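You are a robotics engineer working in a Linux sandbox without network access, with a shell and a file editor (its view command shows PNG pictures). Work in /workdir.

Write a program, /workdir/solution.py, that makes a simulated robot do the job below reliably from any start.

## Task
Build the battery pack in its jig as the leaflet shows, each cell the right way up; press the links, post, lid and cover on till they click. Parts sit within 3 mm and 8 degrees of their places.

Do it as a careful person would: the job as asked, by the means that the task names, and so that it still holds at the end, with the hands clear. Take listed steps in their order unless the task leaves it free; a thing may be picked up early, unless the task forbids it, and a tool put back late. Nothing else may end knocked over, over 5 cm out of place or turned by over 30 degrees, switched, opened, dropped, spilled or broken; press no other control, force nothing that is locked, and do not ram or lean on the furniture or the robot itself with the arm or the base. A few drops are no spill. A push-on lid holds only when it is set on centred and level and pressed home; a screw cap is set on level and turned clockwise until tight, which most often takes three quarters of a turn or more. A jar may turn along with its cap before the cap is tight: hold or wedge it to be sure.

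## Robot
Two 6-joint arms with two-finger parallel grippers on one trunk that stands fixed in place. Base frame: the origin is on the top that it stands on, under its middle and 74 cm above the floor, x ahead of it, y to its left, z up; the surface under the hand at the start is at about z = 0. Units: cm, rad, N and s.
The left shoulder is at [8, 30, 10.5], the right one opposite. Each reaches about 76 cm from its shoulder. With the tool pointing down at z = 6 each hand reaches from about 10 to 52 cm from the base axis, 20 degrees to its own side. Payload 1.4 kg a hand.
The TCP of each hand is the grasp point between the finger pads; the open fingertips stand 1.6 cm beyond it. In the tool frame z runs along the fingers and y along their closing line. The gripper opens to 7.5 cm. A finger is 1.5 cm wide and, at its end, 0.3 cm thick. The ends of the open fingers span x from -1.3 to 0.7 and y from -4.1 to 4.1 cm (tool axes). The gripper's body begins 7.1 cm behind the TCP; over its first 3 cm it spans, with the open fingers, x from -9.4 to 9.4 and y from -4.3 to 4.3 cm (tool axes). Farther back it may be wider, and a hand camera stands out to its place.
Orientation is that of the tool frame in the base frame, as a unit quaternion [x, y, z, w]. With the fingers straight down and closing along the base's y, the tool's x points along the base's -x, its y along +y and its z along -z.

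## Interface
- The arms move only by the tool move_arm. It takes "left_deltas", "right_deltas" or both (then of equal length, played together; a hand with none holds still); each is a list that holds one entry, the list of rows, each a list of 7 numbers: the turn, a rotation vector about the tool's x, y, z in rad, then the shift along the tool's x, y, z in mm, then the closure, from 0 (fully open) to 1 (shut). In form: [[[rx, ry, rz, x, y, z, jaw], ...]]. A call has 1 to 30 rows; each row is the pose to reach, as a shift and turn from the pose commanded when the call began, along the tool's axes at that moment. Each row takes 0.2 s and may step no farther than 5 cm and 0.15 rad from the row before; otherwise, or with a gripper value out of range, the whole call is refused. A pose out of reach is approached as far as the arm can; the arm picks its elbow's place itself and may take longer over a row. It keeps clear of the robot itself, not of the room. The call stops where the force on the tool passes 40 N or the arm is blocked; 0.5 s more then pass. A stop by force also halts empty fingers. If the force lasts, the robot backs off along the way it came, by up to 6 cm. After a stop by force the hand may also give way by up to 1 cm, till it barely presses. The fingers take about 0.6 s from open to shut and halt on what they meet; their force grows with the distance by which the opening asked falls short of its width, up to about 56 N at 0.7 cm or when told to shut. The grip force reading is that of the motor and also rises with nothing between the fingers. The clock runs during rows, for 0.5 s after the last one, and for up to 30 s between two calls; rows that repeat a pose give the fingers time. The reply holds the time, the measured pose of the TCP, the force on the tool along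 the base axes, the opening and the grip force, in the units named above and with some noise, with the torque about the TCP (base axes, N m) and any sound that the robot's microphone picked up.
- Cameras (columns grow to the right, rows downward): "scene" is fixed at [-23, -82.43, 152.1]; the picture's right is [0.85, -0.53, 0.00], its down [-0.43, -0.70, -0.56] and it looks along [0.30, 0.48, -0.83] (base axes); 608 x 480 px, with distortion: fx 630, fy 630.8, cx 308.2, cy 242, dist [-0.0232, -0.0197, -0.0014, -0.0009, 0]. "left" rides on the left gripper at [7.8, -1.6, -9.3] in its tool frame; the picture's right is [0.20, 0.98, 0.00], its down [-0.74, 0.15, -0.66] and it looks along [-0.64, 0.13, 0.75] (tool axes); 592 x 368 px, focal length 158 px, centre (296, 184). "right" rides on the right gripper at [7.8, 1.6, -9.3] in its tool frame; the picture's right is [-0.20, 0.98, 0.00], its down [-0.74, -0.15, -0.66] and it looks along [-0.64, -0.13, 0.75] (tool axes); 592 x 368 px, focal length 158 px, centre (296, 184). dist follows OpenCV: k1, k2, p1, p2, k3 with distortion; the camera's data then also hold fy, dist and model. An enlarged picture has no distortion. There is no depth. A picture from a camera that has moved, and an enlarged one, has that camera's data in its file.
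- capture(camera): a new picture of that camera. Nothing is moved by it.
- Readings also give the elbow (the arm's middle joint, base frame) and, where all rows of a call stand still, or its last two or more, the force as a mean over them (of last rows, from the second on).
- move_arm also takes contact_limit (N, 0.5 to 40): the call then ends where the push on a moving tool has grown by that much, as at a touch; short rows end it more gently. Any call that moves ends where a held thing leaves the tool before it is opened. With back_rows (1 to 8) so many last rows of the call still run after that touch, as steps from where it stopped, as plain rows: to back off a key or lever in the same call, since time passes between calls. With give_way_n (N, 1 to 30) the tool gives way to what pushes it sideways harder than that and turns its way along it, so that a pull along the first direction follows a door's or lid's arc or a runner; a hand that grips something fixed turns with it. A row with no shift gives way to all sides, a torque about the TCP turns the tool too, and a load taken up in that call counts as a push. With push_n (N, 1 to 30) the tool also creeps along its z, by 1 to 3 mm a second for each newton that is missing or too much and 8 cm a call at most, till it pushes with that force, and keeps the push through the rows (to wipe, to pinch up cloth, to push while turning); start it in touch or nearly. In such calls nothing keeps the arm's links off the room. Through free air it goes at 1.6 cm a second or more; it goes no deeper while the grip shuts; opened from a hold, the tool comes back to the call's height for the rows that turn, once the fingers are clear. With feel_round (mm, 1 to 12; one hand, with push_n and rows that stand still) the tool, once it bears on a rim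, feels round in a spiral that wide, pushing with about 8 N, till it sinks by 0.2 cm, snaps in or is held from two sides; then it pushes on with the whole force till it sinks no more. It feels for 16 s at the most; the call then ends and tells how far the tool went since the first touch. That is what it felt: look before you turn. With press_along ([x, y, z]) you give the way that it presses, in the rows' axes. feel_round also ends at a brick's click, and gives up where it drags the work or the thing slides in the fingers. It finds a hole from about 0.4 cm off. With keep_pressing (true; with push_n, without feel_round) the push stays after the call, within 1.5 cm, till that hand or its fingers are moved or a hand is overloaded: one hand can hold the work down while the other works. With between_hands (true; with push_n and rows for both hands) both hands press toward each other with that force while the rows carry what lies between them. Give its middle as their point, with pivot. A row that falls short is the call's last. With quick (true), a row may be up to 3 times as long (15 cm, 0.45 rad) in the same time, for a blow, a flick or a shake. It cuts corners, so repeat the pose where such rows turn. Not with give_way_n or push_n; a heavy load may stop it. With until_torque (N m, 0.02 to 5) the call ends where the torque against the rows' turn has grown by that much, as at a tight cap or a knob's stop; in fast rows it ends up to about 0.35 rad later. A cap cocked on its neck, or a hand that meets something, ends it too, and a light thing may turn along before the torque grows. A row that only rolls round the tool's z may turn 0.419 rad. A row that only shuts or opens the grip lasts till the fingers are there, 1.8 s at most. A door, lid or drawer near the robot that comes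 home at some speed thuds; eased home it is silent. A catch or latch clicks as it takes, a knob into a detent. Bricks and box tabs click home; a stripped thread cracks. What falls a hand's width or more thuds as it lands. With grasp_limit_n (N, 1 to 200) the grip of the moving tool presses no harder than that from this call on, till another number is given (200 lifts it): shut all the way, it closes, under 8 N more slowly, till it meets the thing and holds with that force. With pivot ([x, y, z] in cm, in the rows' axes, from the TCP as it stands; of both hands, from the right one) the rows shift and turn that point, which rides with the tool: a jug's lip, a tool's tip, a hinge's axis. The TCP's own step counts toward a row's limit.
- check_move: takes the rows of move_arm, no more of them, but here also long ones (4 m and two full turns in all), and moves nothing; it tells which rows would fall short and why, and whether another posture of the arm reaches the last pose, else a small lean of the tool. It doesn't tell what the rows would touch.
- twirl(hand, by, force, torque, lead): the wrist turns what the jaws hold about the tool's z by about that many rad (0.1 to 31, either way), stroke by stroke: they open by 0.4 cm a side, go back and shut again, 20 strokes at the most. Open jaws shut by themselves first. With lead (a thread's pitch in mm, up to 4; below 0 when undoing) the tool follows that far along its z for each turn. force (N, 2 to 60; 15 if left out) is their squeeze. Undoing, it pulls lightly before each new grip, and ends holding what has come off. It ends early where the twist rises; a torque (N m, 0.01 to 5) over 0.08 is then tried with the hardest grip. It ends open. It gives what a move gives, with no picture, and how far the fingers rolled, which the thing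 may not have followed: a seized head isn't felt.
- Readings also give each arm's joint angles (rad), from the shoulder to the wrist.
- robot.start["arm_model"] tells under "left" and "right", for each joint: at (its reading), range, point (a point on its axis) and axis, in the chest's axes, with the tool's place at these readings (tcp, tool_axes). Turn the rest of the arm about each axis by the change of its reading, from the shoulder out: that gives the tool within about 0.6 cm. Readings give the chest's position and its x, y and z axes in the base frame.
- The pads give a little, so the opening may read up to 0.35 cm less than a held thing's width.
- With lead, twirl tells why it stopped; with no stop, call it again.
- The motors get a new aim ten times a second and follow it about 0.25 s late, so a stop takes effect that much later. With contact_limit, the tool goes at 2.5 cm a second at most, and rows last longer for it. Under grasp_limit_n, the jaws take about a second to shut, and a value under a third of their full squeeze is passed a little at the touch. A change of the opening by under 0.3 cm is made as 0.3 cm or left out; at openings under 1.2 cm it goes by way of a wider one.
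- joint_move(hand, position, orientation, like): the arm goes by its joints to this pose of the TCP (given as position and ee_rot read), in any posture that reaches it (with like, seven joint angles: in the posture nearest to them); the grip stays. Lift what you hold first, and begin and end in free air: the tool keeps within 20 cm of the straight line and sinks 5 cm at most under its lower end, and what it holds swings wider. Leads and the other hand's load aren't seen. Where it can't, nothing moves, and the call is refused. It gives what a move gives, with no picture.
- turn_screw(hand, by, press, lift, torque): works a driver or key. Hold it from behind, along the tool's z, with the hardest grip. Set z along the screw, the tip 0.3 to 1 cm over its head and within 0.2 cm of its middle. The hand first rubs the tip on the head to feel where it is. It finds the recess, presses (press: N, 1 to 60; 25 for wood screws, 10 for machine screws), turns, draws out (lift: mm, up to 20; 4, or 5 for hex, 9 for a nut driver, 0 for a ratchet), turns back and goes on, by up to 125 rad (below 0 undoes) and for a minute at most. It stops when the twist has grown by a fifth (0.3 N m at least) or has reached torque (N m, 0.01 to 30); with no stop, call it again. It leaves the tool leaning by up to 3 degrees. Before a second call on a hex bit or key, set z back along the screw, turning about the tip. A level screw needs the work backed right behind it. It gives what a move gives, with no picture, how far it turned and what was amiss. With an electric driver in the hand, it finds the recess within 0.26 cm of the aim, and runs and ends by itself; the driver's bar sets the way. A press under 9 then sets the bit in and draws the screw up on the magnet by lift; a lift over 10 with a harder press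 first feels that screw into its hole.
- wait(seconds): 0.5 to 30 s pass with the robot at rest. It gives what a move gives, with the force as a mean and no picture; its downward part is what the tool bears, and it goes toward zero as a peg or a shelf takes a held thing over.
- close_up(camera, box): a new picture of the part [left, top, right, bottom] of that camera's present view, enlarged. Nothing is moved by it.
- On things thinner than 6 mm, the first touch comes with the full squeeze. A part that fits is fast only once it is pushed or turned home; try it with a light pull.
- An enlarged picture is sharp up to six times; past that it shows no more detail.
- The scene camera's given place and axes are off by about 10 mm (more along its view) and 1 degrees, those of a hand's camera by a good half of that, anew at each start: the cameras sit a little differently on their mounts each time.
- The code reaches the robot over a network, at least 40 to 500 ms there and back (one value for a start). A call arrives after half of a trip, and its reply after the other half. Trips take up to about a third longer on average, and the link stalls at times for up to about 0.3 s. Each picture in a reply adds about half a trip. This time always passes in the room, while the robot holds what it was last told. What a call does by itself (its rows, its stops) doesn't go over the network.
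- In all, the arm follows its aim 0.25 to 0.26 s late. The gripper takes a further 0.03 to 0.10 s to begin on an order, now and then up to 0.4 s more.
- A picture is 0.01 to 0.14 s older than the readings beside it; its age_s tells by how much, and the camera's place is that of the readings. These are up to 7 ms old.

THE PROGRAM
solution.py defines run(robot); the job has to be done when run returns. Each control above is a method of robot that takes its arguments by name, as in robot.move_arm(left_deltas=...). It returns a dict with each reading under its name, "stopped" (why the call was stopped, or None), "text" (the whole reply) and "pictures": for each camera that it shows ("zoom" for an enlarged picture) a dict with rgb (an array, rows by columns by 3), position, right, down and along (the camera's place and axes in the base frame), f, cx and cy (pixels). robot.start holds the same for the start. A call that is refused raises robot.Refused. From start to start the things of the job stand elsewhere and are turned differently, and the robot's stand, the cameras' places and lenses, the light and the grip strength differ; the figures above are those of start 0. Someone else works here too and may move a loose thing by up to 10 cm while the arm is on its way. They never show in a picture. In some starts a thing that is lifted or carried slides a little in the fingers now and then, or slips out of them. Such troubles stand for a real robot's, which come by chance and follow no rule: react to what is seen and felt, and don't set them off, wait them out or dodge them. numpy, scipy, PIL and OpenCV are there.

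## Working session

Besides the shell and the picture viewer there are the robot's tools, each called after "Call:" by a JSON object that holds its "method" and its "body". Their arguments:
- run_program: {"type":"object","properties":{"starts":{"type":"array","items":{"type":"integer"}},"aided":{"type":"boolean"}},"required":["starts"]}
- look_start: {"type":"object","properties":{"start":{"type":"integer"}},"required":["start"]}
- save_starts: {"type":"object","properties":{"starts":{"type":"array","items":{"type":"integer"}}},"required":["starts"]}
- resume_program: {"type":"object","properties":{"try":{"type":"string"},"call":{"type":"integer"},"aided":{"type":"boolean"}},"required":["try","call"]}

Start 0 reads:
t: 0.0
left_position: [39.6, 29.6, 11.53]
left_ee_rot: [-0.002, 1.0, -0.004, -0.01]
left_ft_force: [-0.9, -0.5, 0.1]
left_torque: [-0.01, 0.05, -0.01]
left_finger_gap: 7.51
left_grip_force: 0.0
left_joint angles: [0.007, 0.44, 0.0, 1.328, 1.393, 1.564, 0.01]
left_elbow: [19.19, 29.89, 34.41]
right_position: [39.71, -29.64, 12.12]
right_ee_rot: [0.001, 1.0, 0.003, -0.015]
right_ft_force: [-0.3, 0.7, -0.7]
right_torque: [0.0, -0.01, 0.0]
right_finger_gap: 7.51
right_grip_force: 0.1
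right_joint angles: [0.007, 0.457, 0.0, 1.283, 1.431, 1.566, 0.009]
right_elbow: [19.7, -29.89, 34.18]
chest position: [-0.0, -0.01, 10.5]
chest axes: [[1.0, 0.0, 0.0], [0.0, 1.0, 0.0], [0.0, 0.0, 1.0]]
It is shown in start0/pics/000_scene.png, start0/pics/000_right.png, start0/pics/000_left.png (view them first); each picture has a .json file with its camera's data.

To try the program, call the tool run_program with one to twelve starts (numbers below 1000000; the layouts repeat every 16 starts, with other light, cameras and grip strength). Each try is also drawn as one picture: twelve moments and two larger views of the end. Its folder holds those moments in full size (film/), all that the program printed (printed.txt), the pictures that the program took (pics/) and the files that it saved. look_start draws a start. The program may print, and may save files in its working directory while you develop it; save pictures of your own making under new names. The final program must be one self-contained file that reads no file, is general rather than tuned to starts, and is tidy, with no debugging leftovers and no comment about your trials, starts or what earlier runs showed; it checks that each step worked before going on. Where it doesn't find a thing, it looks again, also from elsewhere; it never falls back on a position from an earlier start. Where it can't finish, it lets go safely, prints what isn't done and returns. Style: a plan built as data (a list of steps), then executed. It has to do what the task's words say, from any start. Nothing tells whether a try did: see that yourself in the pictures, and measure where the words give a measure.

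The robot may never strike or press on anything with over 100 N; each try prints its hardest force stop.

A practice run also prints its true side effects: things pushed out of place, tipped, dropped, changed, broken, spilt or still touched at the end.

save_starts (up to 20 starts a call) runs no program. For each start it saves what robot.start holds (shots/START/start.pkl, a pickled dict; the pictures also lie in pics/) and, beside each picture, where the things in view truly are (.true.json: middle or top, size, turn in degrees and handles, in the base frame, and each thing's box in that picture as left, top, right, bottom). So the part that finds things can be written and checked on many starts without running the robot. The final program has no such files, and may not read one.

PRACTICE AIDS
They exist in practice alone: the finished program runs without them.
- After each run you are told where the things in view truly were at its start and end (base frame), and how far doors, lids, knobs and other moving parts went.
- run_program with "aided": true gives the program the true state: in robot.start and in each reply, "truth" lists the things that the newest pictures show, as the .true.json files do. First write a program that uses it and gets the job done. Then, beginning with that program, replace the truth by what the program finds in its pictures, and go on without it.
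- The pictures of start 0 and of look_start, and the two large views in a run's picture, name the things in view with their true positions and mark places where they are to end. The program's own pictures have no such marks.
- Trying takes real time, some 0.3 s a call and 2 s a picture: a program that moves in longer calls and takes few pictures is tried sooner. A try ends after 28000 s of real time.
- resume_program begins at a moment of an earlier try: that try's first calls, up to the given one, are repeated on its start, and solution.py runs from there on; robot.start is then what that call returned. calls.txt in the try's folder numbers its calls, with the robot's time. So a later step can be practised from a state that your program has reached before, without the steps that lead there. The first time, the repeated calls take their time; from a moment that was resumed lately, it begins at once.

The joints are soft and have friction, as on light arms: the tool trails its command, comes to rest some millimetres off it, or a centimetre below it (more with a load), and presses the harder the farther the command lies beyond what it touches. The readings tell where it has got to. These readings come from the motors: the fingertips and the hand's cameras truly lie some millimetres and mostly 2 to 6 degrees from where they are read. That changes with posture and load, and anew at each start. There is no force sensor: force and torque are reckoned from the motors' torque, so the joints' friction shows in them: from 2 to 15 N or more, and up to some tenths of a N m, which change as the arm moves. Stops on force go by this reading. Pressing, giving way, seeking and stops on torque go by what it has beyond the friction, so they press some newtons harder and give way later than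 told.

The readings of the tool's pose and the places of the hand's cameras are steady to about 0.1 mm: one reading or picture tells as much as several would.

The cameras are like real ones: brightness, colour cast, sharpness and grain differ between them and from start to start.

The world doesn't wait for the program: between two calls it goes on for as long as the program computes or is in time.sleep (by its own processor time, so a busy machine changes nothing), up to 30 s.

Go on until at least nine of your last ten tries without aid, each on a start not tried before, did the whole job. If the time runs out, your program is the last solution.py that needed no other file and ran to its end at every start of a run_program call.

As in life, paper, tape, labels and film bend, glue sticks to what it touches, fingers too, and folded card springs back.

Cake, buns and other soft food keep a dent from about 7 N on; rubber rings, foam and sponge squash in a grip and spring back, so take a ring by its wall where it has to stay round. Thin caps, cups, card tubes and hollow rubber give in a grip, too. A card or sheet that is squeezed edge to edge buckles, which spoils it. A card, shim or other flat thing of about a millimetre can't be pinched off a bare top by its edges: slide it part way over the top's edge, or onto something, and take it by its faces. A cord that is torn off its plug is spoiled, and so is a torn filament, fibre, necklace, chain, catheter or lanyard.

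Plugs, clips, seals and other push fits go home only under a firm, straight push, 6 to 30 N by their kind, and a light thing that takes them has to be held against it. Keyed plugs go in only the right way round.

```bash
cd /workdir; ls -laR . | head -50; for f in start0/pics/*.json; do echo $f; cat $f; echo; done; nproc; free -g; python3 -V; pip list 2>/dev/null
```

```text
.:
total 16
drwxr-xr-x  4 agent agent 4096 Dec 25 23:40 .
drwxr-xr-x 22 root  root  4096 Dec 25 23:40 ..
drwxr-xr-x  2 agent agent 4096 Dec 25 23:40 pics
drwxr-xr-x  3 agent agent 4096 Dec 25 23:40 start0

./pics:
total 8
drwxr-xr-x 2 agent agent 4096 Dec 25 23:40 .
drwxr-xr-x 4 agent agent 4096 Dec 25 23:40 ..

./start0:
total 12
drwxr-xr-x 3 agent agent 4096 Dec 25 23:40 .
drwxr-xr-x 4 agent agent 4096 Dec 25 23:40 ..
drwxr-xr-x 2 agent agent 4096 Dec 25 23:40 pics

./start0/pics:
total 1132
drwxr-xr-x 2 agent agent   4096 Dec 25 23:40 .
drwxr-xr-x 3 agent agent   4096 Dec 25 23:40 ..
-rw-r--r-- 1 agent agent    195 Jan  1  1970 000_left.json
-rw-r--r-- 1 agent agent 331069 Jan  1  1970 000_left.png
-rw-r--r-- 1 agent agent    196 Jan  1  1970 000_right.json
-rw-r--r-- 1 agent agent 330633 Jan  1  1970 000_right.png
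-rw-r--r-- 1 agent agent    276 Jan  1  1970 000_scene.json
-rw-r--r-- 1 agent agent 472791 Jan  1  1970 000_scene.png
start0/pics/000_left.json
{"position": [31.98, 28.04, 20.93], "right": [-0.2067, 0.9784, -0.0018], "down": [0.7501, 0.1596, 0.6417], "along": [0.6281, 0.1314, -0.767], "f": 158.1, "cx": 296.0, "cy": 184.0, "age_s": 0.102}
start0/pics/000_right.json
{"position": [32.23, -28.12, 21.62], "right": [0.2028, 0.9793, 0.0007], "down": [0.7576, -0.1574, 0.6335], "along": [0.6204, -0.128, -0.7738], "f": 158.1, "cx": 296.0, "cy": 184.0, "age_s": 0.114}
start0/pics/000_scene.json
{"position": [-23.0, -82.43, 152.1], "right": [0.8511, -0.525, 0.0], "down": [-0.4333, -0.7025, -0.5646], "along": [0.2964, 0.4806, -0.8253], "f": 630.0, "cx": 308.2, "cy": 242.0, "fy": 630.8, "dist": [-0.0232, -0.0197, -0.0014, -0.0009, 0], "model": "radial", "age_s": 0.109}
2
               total        used        free      shared  buff/cache   available
Mem:               3           0           3           0           0           3
Swap:              0           0           0
Python 3.13.15
```

View /workdir/start0/pics/000_scene.png

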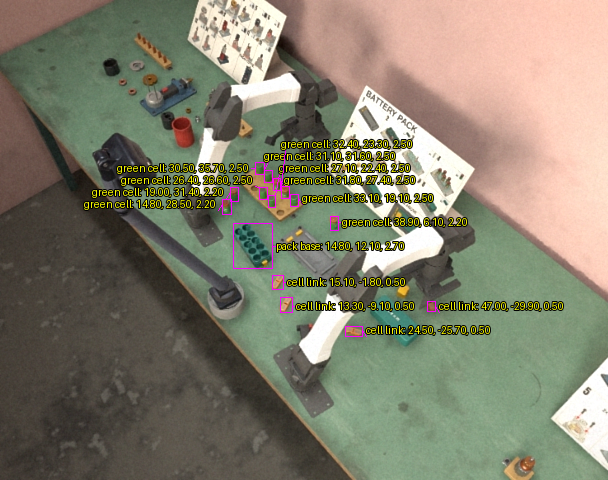

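View /workdir/start0/pics/000_right.png

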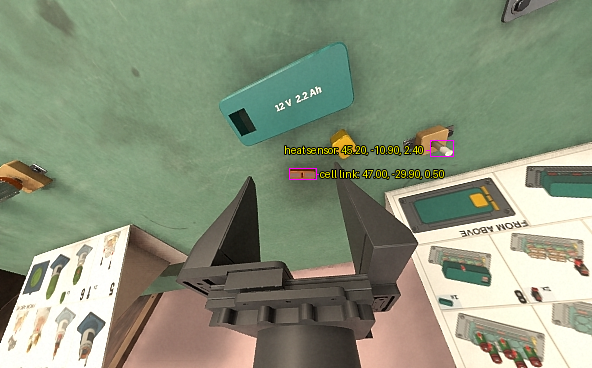

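View /workdir/start0/pics/000_left.png

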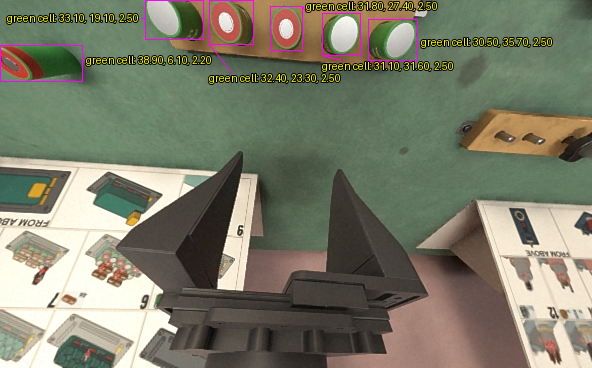

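Call:
{"method": "save_starts", "body": {"starts": [0,1,2,3,4,5,6,7,8,9,10,11,12,13,14,15]}}

```text
shots/0: start.pkl, pics/000_scene.true.json, pics/000_right.true.json, pics/000_left.true.json
shots/1: start.pkl, pics/000_scene.true.json, pics/000_right.true.json, pics/000_left.true.json
shots/2: start.pkl, pics/000_scene.true.json, pics/000_right.true.json, pics/000_left.true.json
shots/3: start.pkl, pics/000_scene.true.json, pics/000_right.true.json, pics/000_left.true.json
shots/4: start.pkl, pics/000_scene.true.json, pics/000_right.true.json, pics/000_left.true.json
shots/5: start.pkl, pics/000_scene.true.json, pics/000_right.true.json, pics/000_left.true.json
shots/6: start.pkl, pics/000_scene.true.json, pics/000_right.true.json, pics/000_left.true.json
shots/7: start.pkl, pics/000_scene.true.json, pics/000_right.true.json, pics/000_left.true.json
shots/8: start.pkl, pics/000_scene.true.json, pics/000_right.true.json, pics/000_left.true.json
shots/9: start.pkl, pics/000_scene.true.json, pics/000_right.true.json, pics/000_left.true.json
shots/10: start.pkl, pics/000_scene.true.json, pics/000_right.true.json, pics/000_left.true.json
shots/11: start.pkl, pics/000_scene.true.json, pics/000_right.true.json, pics/000_left.true.json
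shots/12: start.pkl, pics/000_scene.true.json, pics/000_right.true.json, pics/000_left.true.json
shots/13: start.pkl, pics/000_scene.true.json, pics/000_right.true.json, pics/000_left.true.json
shots/14: start.pkl, pics/000_scene.true.json, pics/000_right.true.json, pics/000_left.true.json
shots/15: start.pkl, pics/000_scene.true.json, pics/000_right.true.json, pics/000_left.true.json
```

```bash
cd /workdir; python3 -c "
import numpy, scipy, cv2, PIL
print(numpy.__version__, scipy.__version__, cv2.__version__, PIL.__version__)"; python3 -m pip list 2>/dev/null; which gcc g++ cc
```

```text
2.3.5 1.16.1 4.12.0 12.3.0which: no gcc in (/usr/local/sbin:/usr/local/bin:/usr/sbin:/usr/bin:/sbin:/bin)
which: no g++ in (/usr/local/sbin:/usr/local/bin:/usr/sbin:/usr/bin:/sbin:/bin)
which: no cc in (/usr/local/sbin:/usr/local/bin:/usr/sbin:/usr/bin:/sbin:/bin)
```

```bash
cd /workdir; ls -R shots/0; for c in scene left right; do echo; cat shots/0/pics/000_$c.true.json; done; python3 -c "
import pickle
s=pickle.load(open('shots/0/start.pkl','rb'))
for k,v in s.items():
    if k=='pictures':
        for c,p in v.items(): print(c,{a:(b if a!='rgb' else b.shape) for a,b in p.items()})
    else: print(k,repr(v))
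"
```

```text
shots/0:
pics
start.pkl

shots/0/pics:
000_left.json
000_left.png
000_left.true.json
000_right.json
000_right.png
000_right.true.json
000_scene.json
000_scene.png
000_scene.true.json

{"time_s": 0.0, "things": [{"name": "pack base", "centre": [14.8, 12.1, 2.7], "size": [14.7, 5.6, 5.4], "yaw": 91.0, "tilt": 0, "foot_top_z": [0.0, 5.4], "box": [233, 223, 272, 268]}, {"name": "green cell", "centre": [14.8, 28.5, 2.2], "size": [2.2, 2.2, 4.3], "yaw": -84.0, "tilt": 0, "foot_top_z": [0.0, 4.3], "box": [222, 199, 231, 214]}, {"name": "green cell", "centre": [26.4, 26.6, 2.5], "size": [2.2, 2.2, 4.3], "yaw": -81.0, "tilt": 180, "foot_top_z": [0.3, 4.6], "box": [259, 187, 267, 199]}, {"name": "green cell", "centre": [19.0, 31.4, 2.2], "size": [2.2, 2.2, 4.3], "yaw": 161.0, "tilt": 0, "foot_top_z": [0.0, 4.3], "box": [230, 187, 238, 201]}, {"name": "green cell", "centre": [27.1, 22.4, 2.5], "size": [2.2, 2.2, 4.3], "yaw": -81.0, "tilt": 180, "foot_top_z": [0.3, 4.6], "box": [268, 195, 275, 207]}, {"name": "green cell", "centre": [38.9, 6.1, 2.2], "size": [2.2, 2.2, 4.3], "yaw": 60.0, "tilt": 0, "foot_top_z": [0.0, 4.3], "box": [330, 216, 338, 230]}, {"name": "green cell", "centre": [30.5, 35.7, 2.5], "size": [2.2, 2.2, 4.3], "yaw": -81.0, "tilt": 180, "foot_top_z": [0.3, 4.6], "box": [255, 162, 264, 174]}, {"name": "green cell", "centre": [31.8, 27.4, 2.5], "size": [2.2, 2.2, 4.3], "yaw": -81.0, "tilt": 0, "foot_top_z": [0.3, 4.6], "box": [273, 178, 280, 190]}, {"name": "green cell", "centre": [31.1, 31.6, 2.5], "size": [2.2, 2.2, 4.3], "yaw": -81.0, "tilt": 180, "foot_top_z": [0.3, 4.6], "box": [264, 170, 272, 182]}, {"name": "green cell", "centre": [32.4, 23.3, 2.5], "size": [2.2, 2.2, 4.3], "yaw": -81.0, "tilt": 0, "foot_top_z": [0.3, 4.6], "box": [281, 186, 289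, 198]}, {"name": "green cell", "centre": [33.1, 19.1, 2.5], "size": [2.2, 2.2, 4.3], "yaw": -81.0, "tilt": 180, "foot_top_z": [0.3, 4.6], "box": [290, 194, 298, 206]}, {"name": "heat sensor", "centre": [45.2, -10.9, 2.4], "size": [0.8, 0.8, 4.2], "yaw": -81.0, "tilt": 0, "foot_top_z": [0.3, 4.5]}, {"name": "cell link", "centre": [24.5, -25.7, 0.5], "size": [4.4, 1.6, 1.0], "yaw": 130.0, "tilt": 0, "foot_top_z": [0.0, 1.0], "box": [345, 326, 362, 336]}, {"name": "cell link", "centre": [13.3, -9.1, 0.5], "size": [4.4, 1.6, 1.0], "yaw": -148.0, "tilt": 0, "foot_top_z": [0.0, 1.0], "box": [280, 297, 292, 312]}, {"name": "cell link", "centre": [15.1, -1.8, 0.5], "size": [4.4, 1.6, 1.0], "yaw": 29.0, "tilt": 0, "foot_top_z": [0.0, 1.0], "box": [272, 275, 283, 289]}, {"name": "cell link", "centre": [47.0, -29.9, 0.5], "size": [4.4, 1.6, 1.0], "yaw": -103.0, "tilt": 0, "foot_top_z": [0.0, 1.0], "box": [427, 301, 435, 311]}]}
{"time_s": 0.0, "things": [{"name": "pack base", "centre": [14.8, 12.1, 2.7], "size": [14.7, 5.6, 5.4], "yaw": 91.0, "tilt": 0, "foot_top_z": [0.0, 5.4]}, {"name": "green cell", "centre": [14.8, 28.5, 2.2], "size": [2.2, 2.2, 4.3], "yaw": -84.0, "tilt": 0, "foot_top_z": [0.0, 4.3]}, {"name": "green cell", "centre": [26.4, 26.6, 2.5], "size": [2.2, 2.2, 4.3], "yaw": -81.0, "tilt": 180, "foot_top_z": [0.3, 4.6]}, {"name": "green cell", "centre": [19.0, 31.4, 2.2], "size": [2.2, 2.2, 4.3], "yaw": 161.0, "tilt": 0, "foot_top_z": [0.0, 4.3]}, {"name": "green cell", "centre": [27.1, 22.4, 2.5], "size": [2.2, 2.2, 4.3], "yaw": -81.0, "tilt": 180, "foot_top_z": [0.3, 4.6]}, {"name": "green cell", "centre": [38.9, 6.1, 2.2], "size": [2.2, 2.2, 4.3], "yaw": 60.0, "tilt": 0, "foot_top_z": [0.0, 4.3], "box": [0, 45, 82, 81]}, {"name": "green cell", "centre": [30.5, 35.7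, 2.5], "size": [2.2, 2.2, 4.3], "yaw": -81.0, "tilt": 180, "foot_top_z": [0.3, 4.6], "box": [368, 19, 417, 60]}, {"name": "green cell", "centre": [31.8, 27.4, 2.5], "size": [2.2, 2.2, 4.3], "yaw": -81.0, "tilt": 0, "foot_top_z": [0.3, 4.6], "box": [270, 6, 302, 50]}, {"name": "green cell", "centre": [31.1, 31.6, 2.5], "size": [2.2, 2.2, 4.3], "yaw": -81.0, "tilt": 180, "foot_top_z": [0.3, 4.6], "box": [322, 13, 360, 55]}, {"name": "green cell", "centre": [32.4, 23.3, 2.5], "size": [2.2, 2.2, 4.3], "yaw": -81.0, "tilt": 0, "foot_top_z": [0.3, 4.6], "box": [209, 0, 253, 44]}, {"name": "green cell", "centre": [33.1, 19.1, 2.5], "size": [2.2, 2.2, 4.3], "yaw": -81.0, "tilt": 180, "foot_top_z": [0.3, 4.6], "box": [145, 0, 203, 39]}, {"name": "heat sensor", "centre": [45.2, -10.9, 2.4], "size": [0.8, 0.8, 4.2], "yaw": -81.0, "tilt": 0, "foot_top_z": [0.3, 4.5]}, {"name": "cell link", "centre": [24.5, -25.7, 0.5], "size": [4.4, 1.6, 1.0], "yaw": 130.0, "tilt": 0, "foot_top_z": [0.0, 1.0]}, {"name": "cell link", "centre": [13.3, -9.1, 0.5], "size": [4.4, 1.6, 1.0], "yaw": -148.0, "tilt": 0, "foot_top_z": [0.0, 1.0]}, {"name": "cell link", "centre": [15.1, -1.8, 0.5], "size": [4.4, 1.6, 1.0], "yaw": 29.0, "tilt": 0, "foot_top_z": [0.0, 1.0]}, {"name": "cell link", "centre": [47.0, -29.9, 0.5], "size": [4.4, 1.6, 1.0], "yaw": -103.0, "tilt": 0, "foot_top_z": [0.0, 1.0]}]}
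{"time_s": 0.0, "things": [{"name": "pack base", "centre": [14.8, 12.1, 2.7], "size": [14.7, 5.6, 5.4], "yaw": 91.0, "tilt": 0, "foot_top_z": [0.0, 5.4]}, {"name": "green cell", "centre": [14.8, 28.5, 2.2], "size": [2.2, 2.2, 4.3], "yaw": -84.0, "tilt": 0, "foot_top_z": [0.0, 4.3]}, {"name": "green cell", "centre": [26.4, 26.6, 2.5], "size": [2.2, 2.2, 4.3], "yaw": -81.0, "tilt": 180, "foot_top_z": [0.3, 4.6]}, {"name": "green cell", "centre": [19.0, 31.4, 2.2], "size": [2.2, 2.2, 4.3], "yaw": 161.0, "tilt": 0, "foot_top_z": [0.0, 4.3]}, {"name": "green cell", "centre": [27.1, 22.4, 2.5], "size": [2.2, 2.2, 4.3], "yaw": -81.0, "tilt": 180, "foot_top_z": [0.3, 4.6]}, {"name": "green cell", "centre": [38.9, 6.1, 2.2], "size": [2.2, 2.2, 4.3], "yaw": 60.0, "tilt": 0, "foot_top_z": [0.0, 4.3]}, {"name": "green cell", "centre": [30.5, 35.7, 2.5], "size": [2.2, 2.2, 4.3], "yaw": -81.0, "tilt": 180, "foot_top_z": [0.3, 4.6]}, {"name": "green cell", "centre": [31.8, 27.4, 2.5], "size": [2.2, 2.2, 4.3], "yaw": -81.0, "tilt": 0, "foot_top_z": [0.3, 4.6]}, {"name": "green cell", "centre": [31.1, 31.6, 2.5], "size": [2.2, 2.2, 4.3], "yaw": -81.0, "tilt": 180, "foot_top_z": [0.3, 4.6]}, {"name": "green cell", "centre": [32.4, 23.3, 2.5], "size": [2.2, 2.2, 4.3], "yaw": -81.0, "tilt": 0, "foot_top_z": [0.3, 4.6]}, {"name": "green cell", "centre": [33.1, 19.1, 2.5], "size": [2.2, 2.2, 4.3], "yaw": -81.0, "tilt": 180, "foot_top_z": [0.3, 4.6]}, {"name": "heat sensor", "centre": [45.2, -10.9, 2.4], "size": [0.8, 0.8, 4.2], "yaw": -81.0, "tilt": 0, "foot_top_z": [0.3, 4.5], "box": [430, 140, 453, 156]}, {"name": "cell link", "centre": [24.5, -25.7, 0.5], "size": [4.4, 1.6, 1.0], "yaw": 130.0, "tilt": 0, "foot_top_z": [0.0, 1.0]}, {"name": "cell link", "centre": [13.3, -9.1, 0.5], "size":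 [4.4, 1.6, 1.0], "yaw": -148.0, "tilt": 0, "foot_top_z": [0.0, 1.0]}, {"name": "cell link", "centre": [15.1, -1.8, 0.5], "size": [4.4, 1.6, 1.0], "yaw": 29.0, "tilt": 0, "foot_top_z": [0.0, 1.0]}, {"name": "cell link", "centre": [47.0, -29.9, 0.5], "size": [4.4, 1.6, 1.0], "yaw": -103.0, "tilt": 0, "foot_top_z": [0.0, 1.0], "box": [289, 168, 316, 179]}]}stopped None
text 't: 0.0\nleft_position: [39.6, 29.6, 11.53]\nleft_ee_rot: [-0.002, 1.0, -0.004, -0.01]\nleft_ft_force: [-0.9, -0.5, 0.1]\nleft_torque: [-0.01, 0.05, -0.01]\nleft_finger_gap: 7.51\nleft_grip_force: 0.0\nleft_joint angles: [0.007, 0.44, 0.0, 1.328, 1.393, 1.564, 0.01]\nleft_elbow: [19.19, 29.89, 34.41]\nright_position: [39.71, -29.64, 12.12]\nright_ee_rot: [0.001, 1.0, 0.003, -0.015]\nright_ft_force: [-0.3, 0.7, -0.7]\nright_torque: [0.0, -0.01, 0.0]\nright_finger_gap: 7.51\nright_grip_force: 0.1\nright_joint angles: [0.007, 0.457, 0.0, 1.283, 1.431, 1.566, 0.009]\nright_elbow: [19.7, -29.89, 34.18]\nchest position: [-0.0, -0.01, 10.5]\nchest axes: [[1.0, 0.0, 0.0], [0.0, 1.0, 0.0], [0.0, 0.0, 1.0]]'
t 0.0
left_position [39.6, 29.6, 11.53]
left_ee_rot [-0.002, 1.0, -0.004, -0.01]
left_ft_force [-0.9, -0.5, 0.1]
left_torque [-0.01, 0.05, -0.01]
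left_finger_gap 7.51
left_grip_force 0.0
left_joint angles [0.007, 0.44, 0.0, 1.328, 1.393, 1.564, 0.01]
left_elbow [19.19, 29.89, 34.41]
right_position [39.71, -29.64, 12.12]
right_ee_rot [0.001, 1.0, 0.003, -0.015]
right_ft_force [-0.3, 0.7, -0.7]
right_torque [0.0, -0.01, 0.0]
right_finger_gap 7.51
right_grip_force 0.1
right_joint angles [0.007, 0.457, 0.0, 1.283, 1.431, 1.566, 0.009]
right_elbow [19.7, -29.89, 34.18]
chest position [-0.0, -0.01, 10.5]
chest axes [[1.0, 0.0, 0.0], [0.0, 1.0, 0.0], [0.0, 0.0, 1.0]]
scene {'position': array([-23.  , -82.43, 152.1 ]), 'right': array([ 0.8511, -0.525 ,  0.    ]), 'down': array([-0.4333, -0.7025, -0.5646]), 'along': array([ 0.2964,  0.4806, -0.8253]), 'f': 630.0, 'cx': 308.2, 'cy': 242.0, 'fy': 630.8, 'dist': array([-0.0232, -0.0197, -0.0014, -0.0009,  0.    ]), 'model': 'radial', 'age_s': 0.109, 'rgb': (480, 608, 3)}
right {'position': array([ 32.23, -28.12,  21.62]), 'right': array([2.028e-01, 9.793e-01, 7.000e-04]), 'down': array([ 0.7576, -0.1574,  0.6335]), 'along': array([ 0.6204, -0.128 , -0.7738]), 'f': 158.1, 'cx': 296.0, 'cy': 184.0, 'age_s': 0.114, 'rgb': (368, 592, 3)}
left {'position': array([31.98, 28.04, 20.93]), 'right': array([-0.2067,  0.9784, -0.0018]), 'down': array([0.7501, 0.1596, 0.6417]), 'along': array([ 0.6281,  0.1314, -0.767 ]), 'f': 158.1, 'cx': 296.0, 'cy': 184.0, 'age_s': 0.102, 'rgb': (368, 592, 3)}
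arm_model {'left': {'at': [0.00716, 0.43982, 0.0, 1.3282, 1.3919, 1.56312, 0.00977], 'range': [[-2.58309, 3.01942], [-1.53589, 2.05949], [0.0, 0.0], [0.03491, 3.05433], [-1.53589, 1.53589], [0.03491, 3.10669], [-2.05949, 2.05949]], 'point': [[6.0, 30.0, -4.09], [8.0, 29.98, 0.0], [8.0, 29.98, 0.0], [19.24, 29.9, 23.89], [44.44, 29.73, 24.97], [48.25, 29.7, 17.5], [44.24, 29.7, 14.04]], 'axis': [[0.0, 0.0, -1.0], [0.0071, 1.0, 0.0], [0.0, 0.0, 0.0], [0.0071, 1.0, 0.0], [0.0071, 1.0, 0.0], [0.9998, -0.0071, -0.0185], [0.0185, 0.0075, 0.9998]], 'slides': [False, False, False, False, False, False, False], 'tcp': [39.6, 29.59, 1.03], 'tool_axes': [[-0.9998, -0.0027, 0.0186], [-0.0028, 1.0, -0.0075], [-0.0185, -0.0075, -0.9998]]}, 'right': {'at': [0.00698, 0.45728, 0.0, 1.28282, 1.43082, 1.56521, 0.00803], 'range': [[-2.58309, 3.01942], [-1.53589, 2.05949], [0.0, 0.0], [0.03491, 3.05433], [-1.53589, 1.53589], [0.03491, 3.10669], [-2.05949, 2.05949]], 'point': [[6.0, -30.0, -4.09], [8.0, -29.98, 0.0], [8.0, -29.98, 0.0], [19.66, -29.9, 23.69], [44.82, -29.73, 25.48], [48.55, -29.7, 17.96], [44.5, -29.71, 14.55]], 'axis': [[0.0, 0.0, 1.0], [-0.007, 1.0, 0.0], [0.0, 0.0, 0.0], [-0.007, 1.0, 0.0], [-0.007, 1.0, 0.0], [-0.9995, -0.007, 0.0294], [-0.0294, 0.0054, -0.9996]], 'slides': [False, False, False, False, False, False, False], 'tcp': [39.71, -29.64, 1.59], 'tool_axes': [[-0.9996, 0.0011, 0.0294], [0.0013, 1.0, 0.0054], [-0.0294, 0.0054, -0.9996]]}}
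```

```bash
cd /workdir; mkdir -p tmp; python3 -c "
import pickle,cv2,numpy as np
for g in range(4):
    ims=[]
    for i in range(4*g,4*g+4):
        s=pickle.load(open(f'shots/{i}/start.pkl','rb'))
        im=s['pictures']['scene']['rgb'][:,:,::-1].copy()
        cv2.putText(im,str(i),(5,25),0,1,(0,255,255),2)
        ims.append(im)
    cv2.imwrite(f'tmp/g{g}.png',np.vstack([np.hstack(ims[:2]),np.hstack(ims[2:])]))
for i in range(16):
    s=pickle.load(open(f'shots/{i}/start.pkl','rb'))
    p=s['pictures']
    print(i,p['scene']['position'],p['scene']['along'],p['scene']['f'],p['scene']['rgb'].shape,p['left']['f'],p['left']['rgb'].shape,p['left']['position'],s['left_position'],s['right_position'],s['chest position'])
"
```

```text
0 [-23.   -82.43 152.1 ] [ 0.2964  0.4806 -0.8253] 630.0 (480, 608, 3) 158.1 (368, 592, 3) [31.98 28.04 20.93] [39.6, 29.6, 11.53] [39.71, -29.64, 12.12] [-0.0, -0.01, 10.5]
1 [ -5.22 -36.38  91.95] [ 0.3236  0.4222 -0.8468] 541.4 (480, 608, 3) 158.1 (368, 592, 3) [32.16 27.97 21.32] [39.8, 29.62, 11.98] [39.7, -29.67, 12.06] [-0.0, 0.0, 10.51]
2 [-25.41  26.61  77.25] [ 0.5981 -0.3356 -0.7277] 583.1 (480, 608, 3) 158.1 (368, 592, 3) [32.05 28.03 21.91] [39.7, 29.55, 12.52] [39.81, -29.55, 12.66] [-0.01, 0.0, 10.5]
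3 [  6.34 -60.34  75.37] [ 0.2699  0.6713 -0.6902] 586.8 (480, 608, 3) 158.1 (368, 592, 3) [32.14 28.13 20.91] [39.75, 29.64, 11.55] [39.74, -29.61, 12.1] [0.01, -0.01, 10.51]
4 [-21.32  30.44  95.22] [ 0.3952 -0.4016 -0.8262] 599.5 (480, 608, 3) 158.1 (368, 592, 3) [32.08 28.08 21.89] [39.73, 29.62, 12.48] [39.68, -29.59, 11.65] [0.01, -0.0, 10.51]
5 [-13.34  26.2   87.68] [ 0.4371 -0.3652 -0.8219] 523.4 (480, 608, 3) 158.1 (368, 592, 3) [32.04 27.96 20.9 ] [39.56, 29.58, 11.48] [39.67, -29.59, 12.05] [-0.03, 0.0, 10.5]
6 [ 16.04 -58.59  94.36] [ 0.0492  0.5301 -0.8465] 479.8 (480, 608, 3) 158.1 (368, 592, 3) [32.01 27.98 20.9 ] [39.63, 29.63, 11.48] [39.81, -29.66, 12.03] [0.0, 0.01, 10.5]
7 [ -0.89 -73.43 115.5 ] [ 0.2482  0.5306 -0.8105] 630.0 (480, 608, 3) 158.1 (368, 592, 3) [32.21 27.99 21.87] [39.77, 29.55, 12.48] [39.84, -29.61, 11.67] [0.01, 0.01, 10.5]
8 [-36.73  72.8   82.71] [ 0.5498 -0.665  -0.5056] 630.0 (480, 608, 3) 158.1 (368, 592, 3) [32.04 28.   20.91] [39.67, 29.65, 11.52] [18.81, -62.9, 11.86] [-0.0, -0.01, 10.5]
9 [-22.99  28.24  80.68] [ 0.5433 -0.5286 -0.6522] 630.0 (480, 608, 3) 158.1 (368, 592, 3) [32.25 27.98 20.78] [39.88, 29.59, 11.46] [18.83, -62.88, 11.84] [0.0, 0.0, 10.5]
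10 [ -1.06  -1.05 103.41] [ 0.3121  0.0552 -0.9485] 630.0 (480, 608, 3) 158.1 (368, 592, 3) [32.15 28.11 21.29] [39.77, 29.63, 11.93] [39.54, -29.65, 12.37] [-0.01, 0.01, 10.5]
11 [-58.46  65.58  81.19] [ 0.6882 -0.4843 -0.5402] 630.0 (480, 608, 3) 158.1 (368, 592, 3) [32.11 27.98 21.07] [39.62, 29.57, 11.65] [39.63, -29.6, 12.25] [-0.02, 0.01, 10.5]
12 [-18.78  22.97  93.13] [ 0.4563 -0.4698 -0.7557] 630.0 (480, 608, 3) 158.1 (368, 592, 3) [32.11 28.04 21.02] [39.6, 29.64, 11.58] [18.8, -62.82, 11.95] [-0.01, 0.01, 10.53]
13 [-28.13  62.87 100.19] [ 0.4775 -0.5967 -0.6449] 630.0 (480, 608, 3) 158.1 (368, 592, 3) [32.06 28.03 20.91] [39.57, 29.59, 11.5] [18.77, -62.79, 11.88] [-0.02, 0.01, 10.51]
14 [  2.99  -7.05 108.38] [ 0.2358 -0.0464 -0.9707] 480.1 (480, 608, 3) 158.1 (368, 592, 3) [32.09 28.08 20.93] [39.69, 29.6, 11.51] [39.77, -29.58, 12.09] [0.01, 0.0, 10.49]
15 [-17.76 -73.06 108.45] [ 0.3624  0.5419 -0.7583] 630.0 (480, 608, 3) 158.1 (368, 592, 3) [32.09 27.97 20.91] [39.57, 29.56, 11.49] [39.76, -29.6, 12.04] [0.01, 0.0, 10.5]
```

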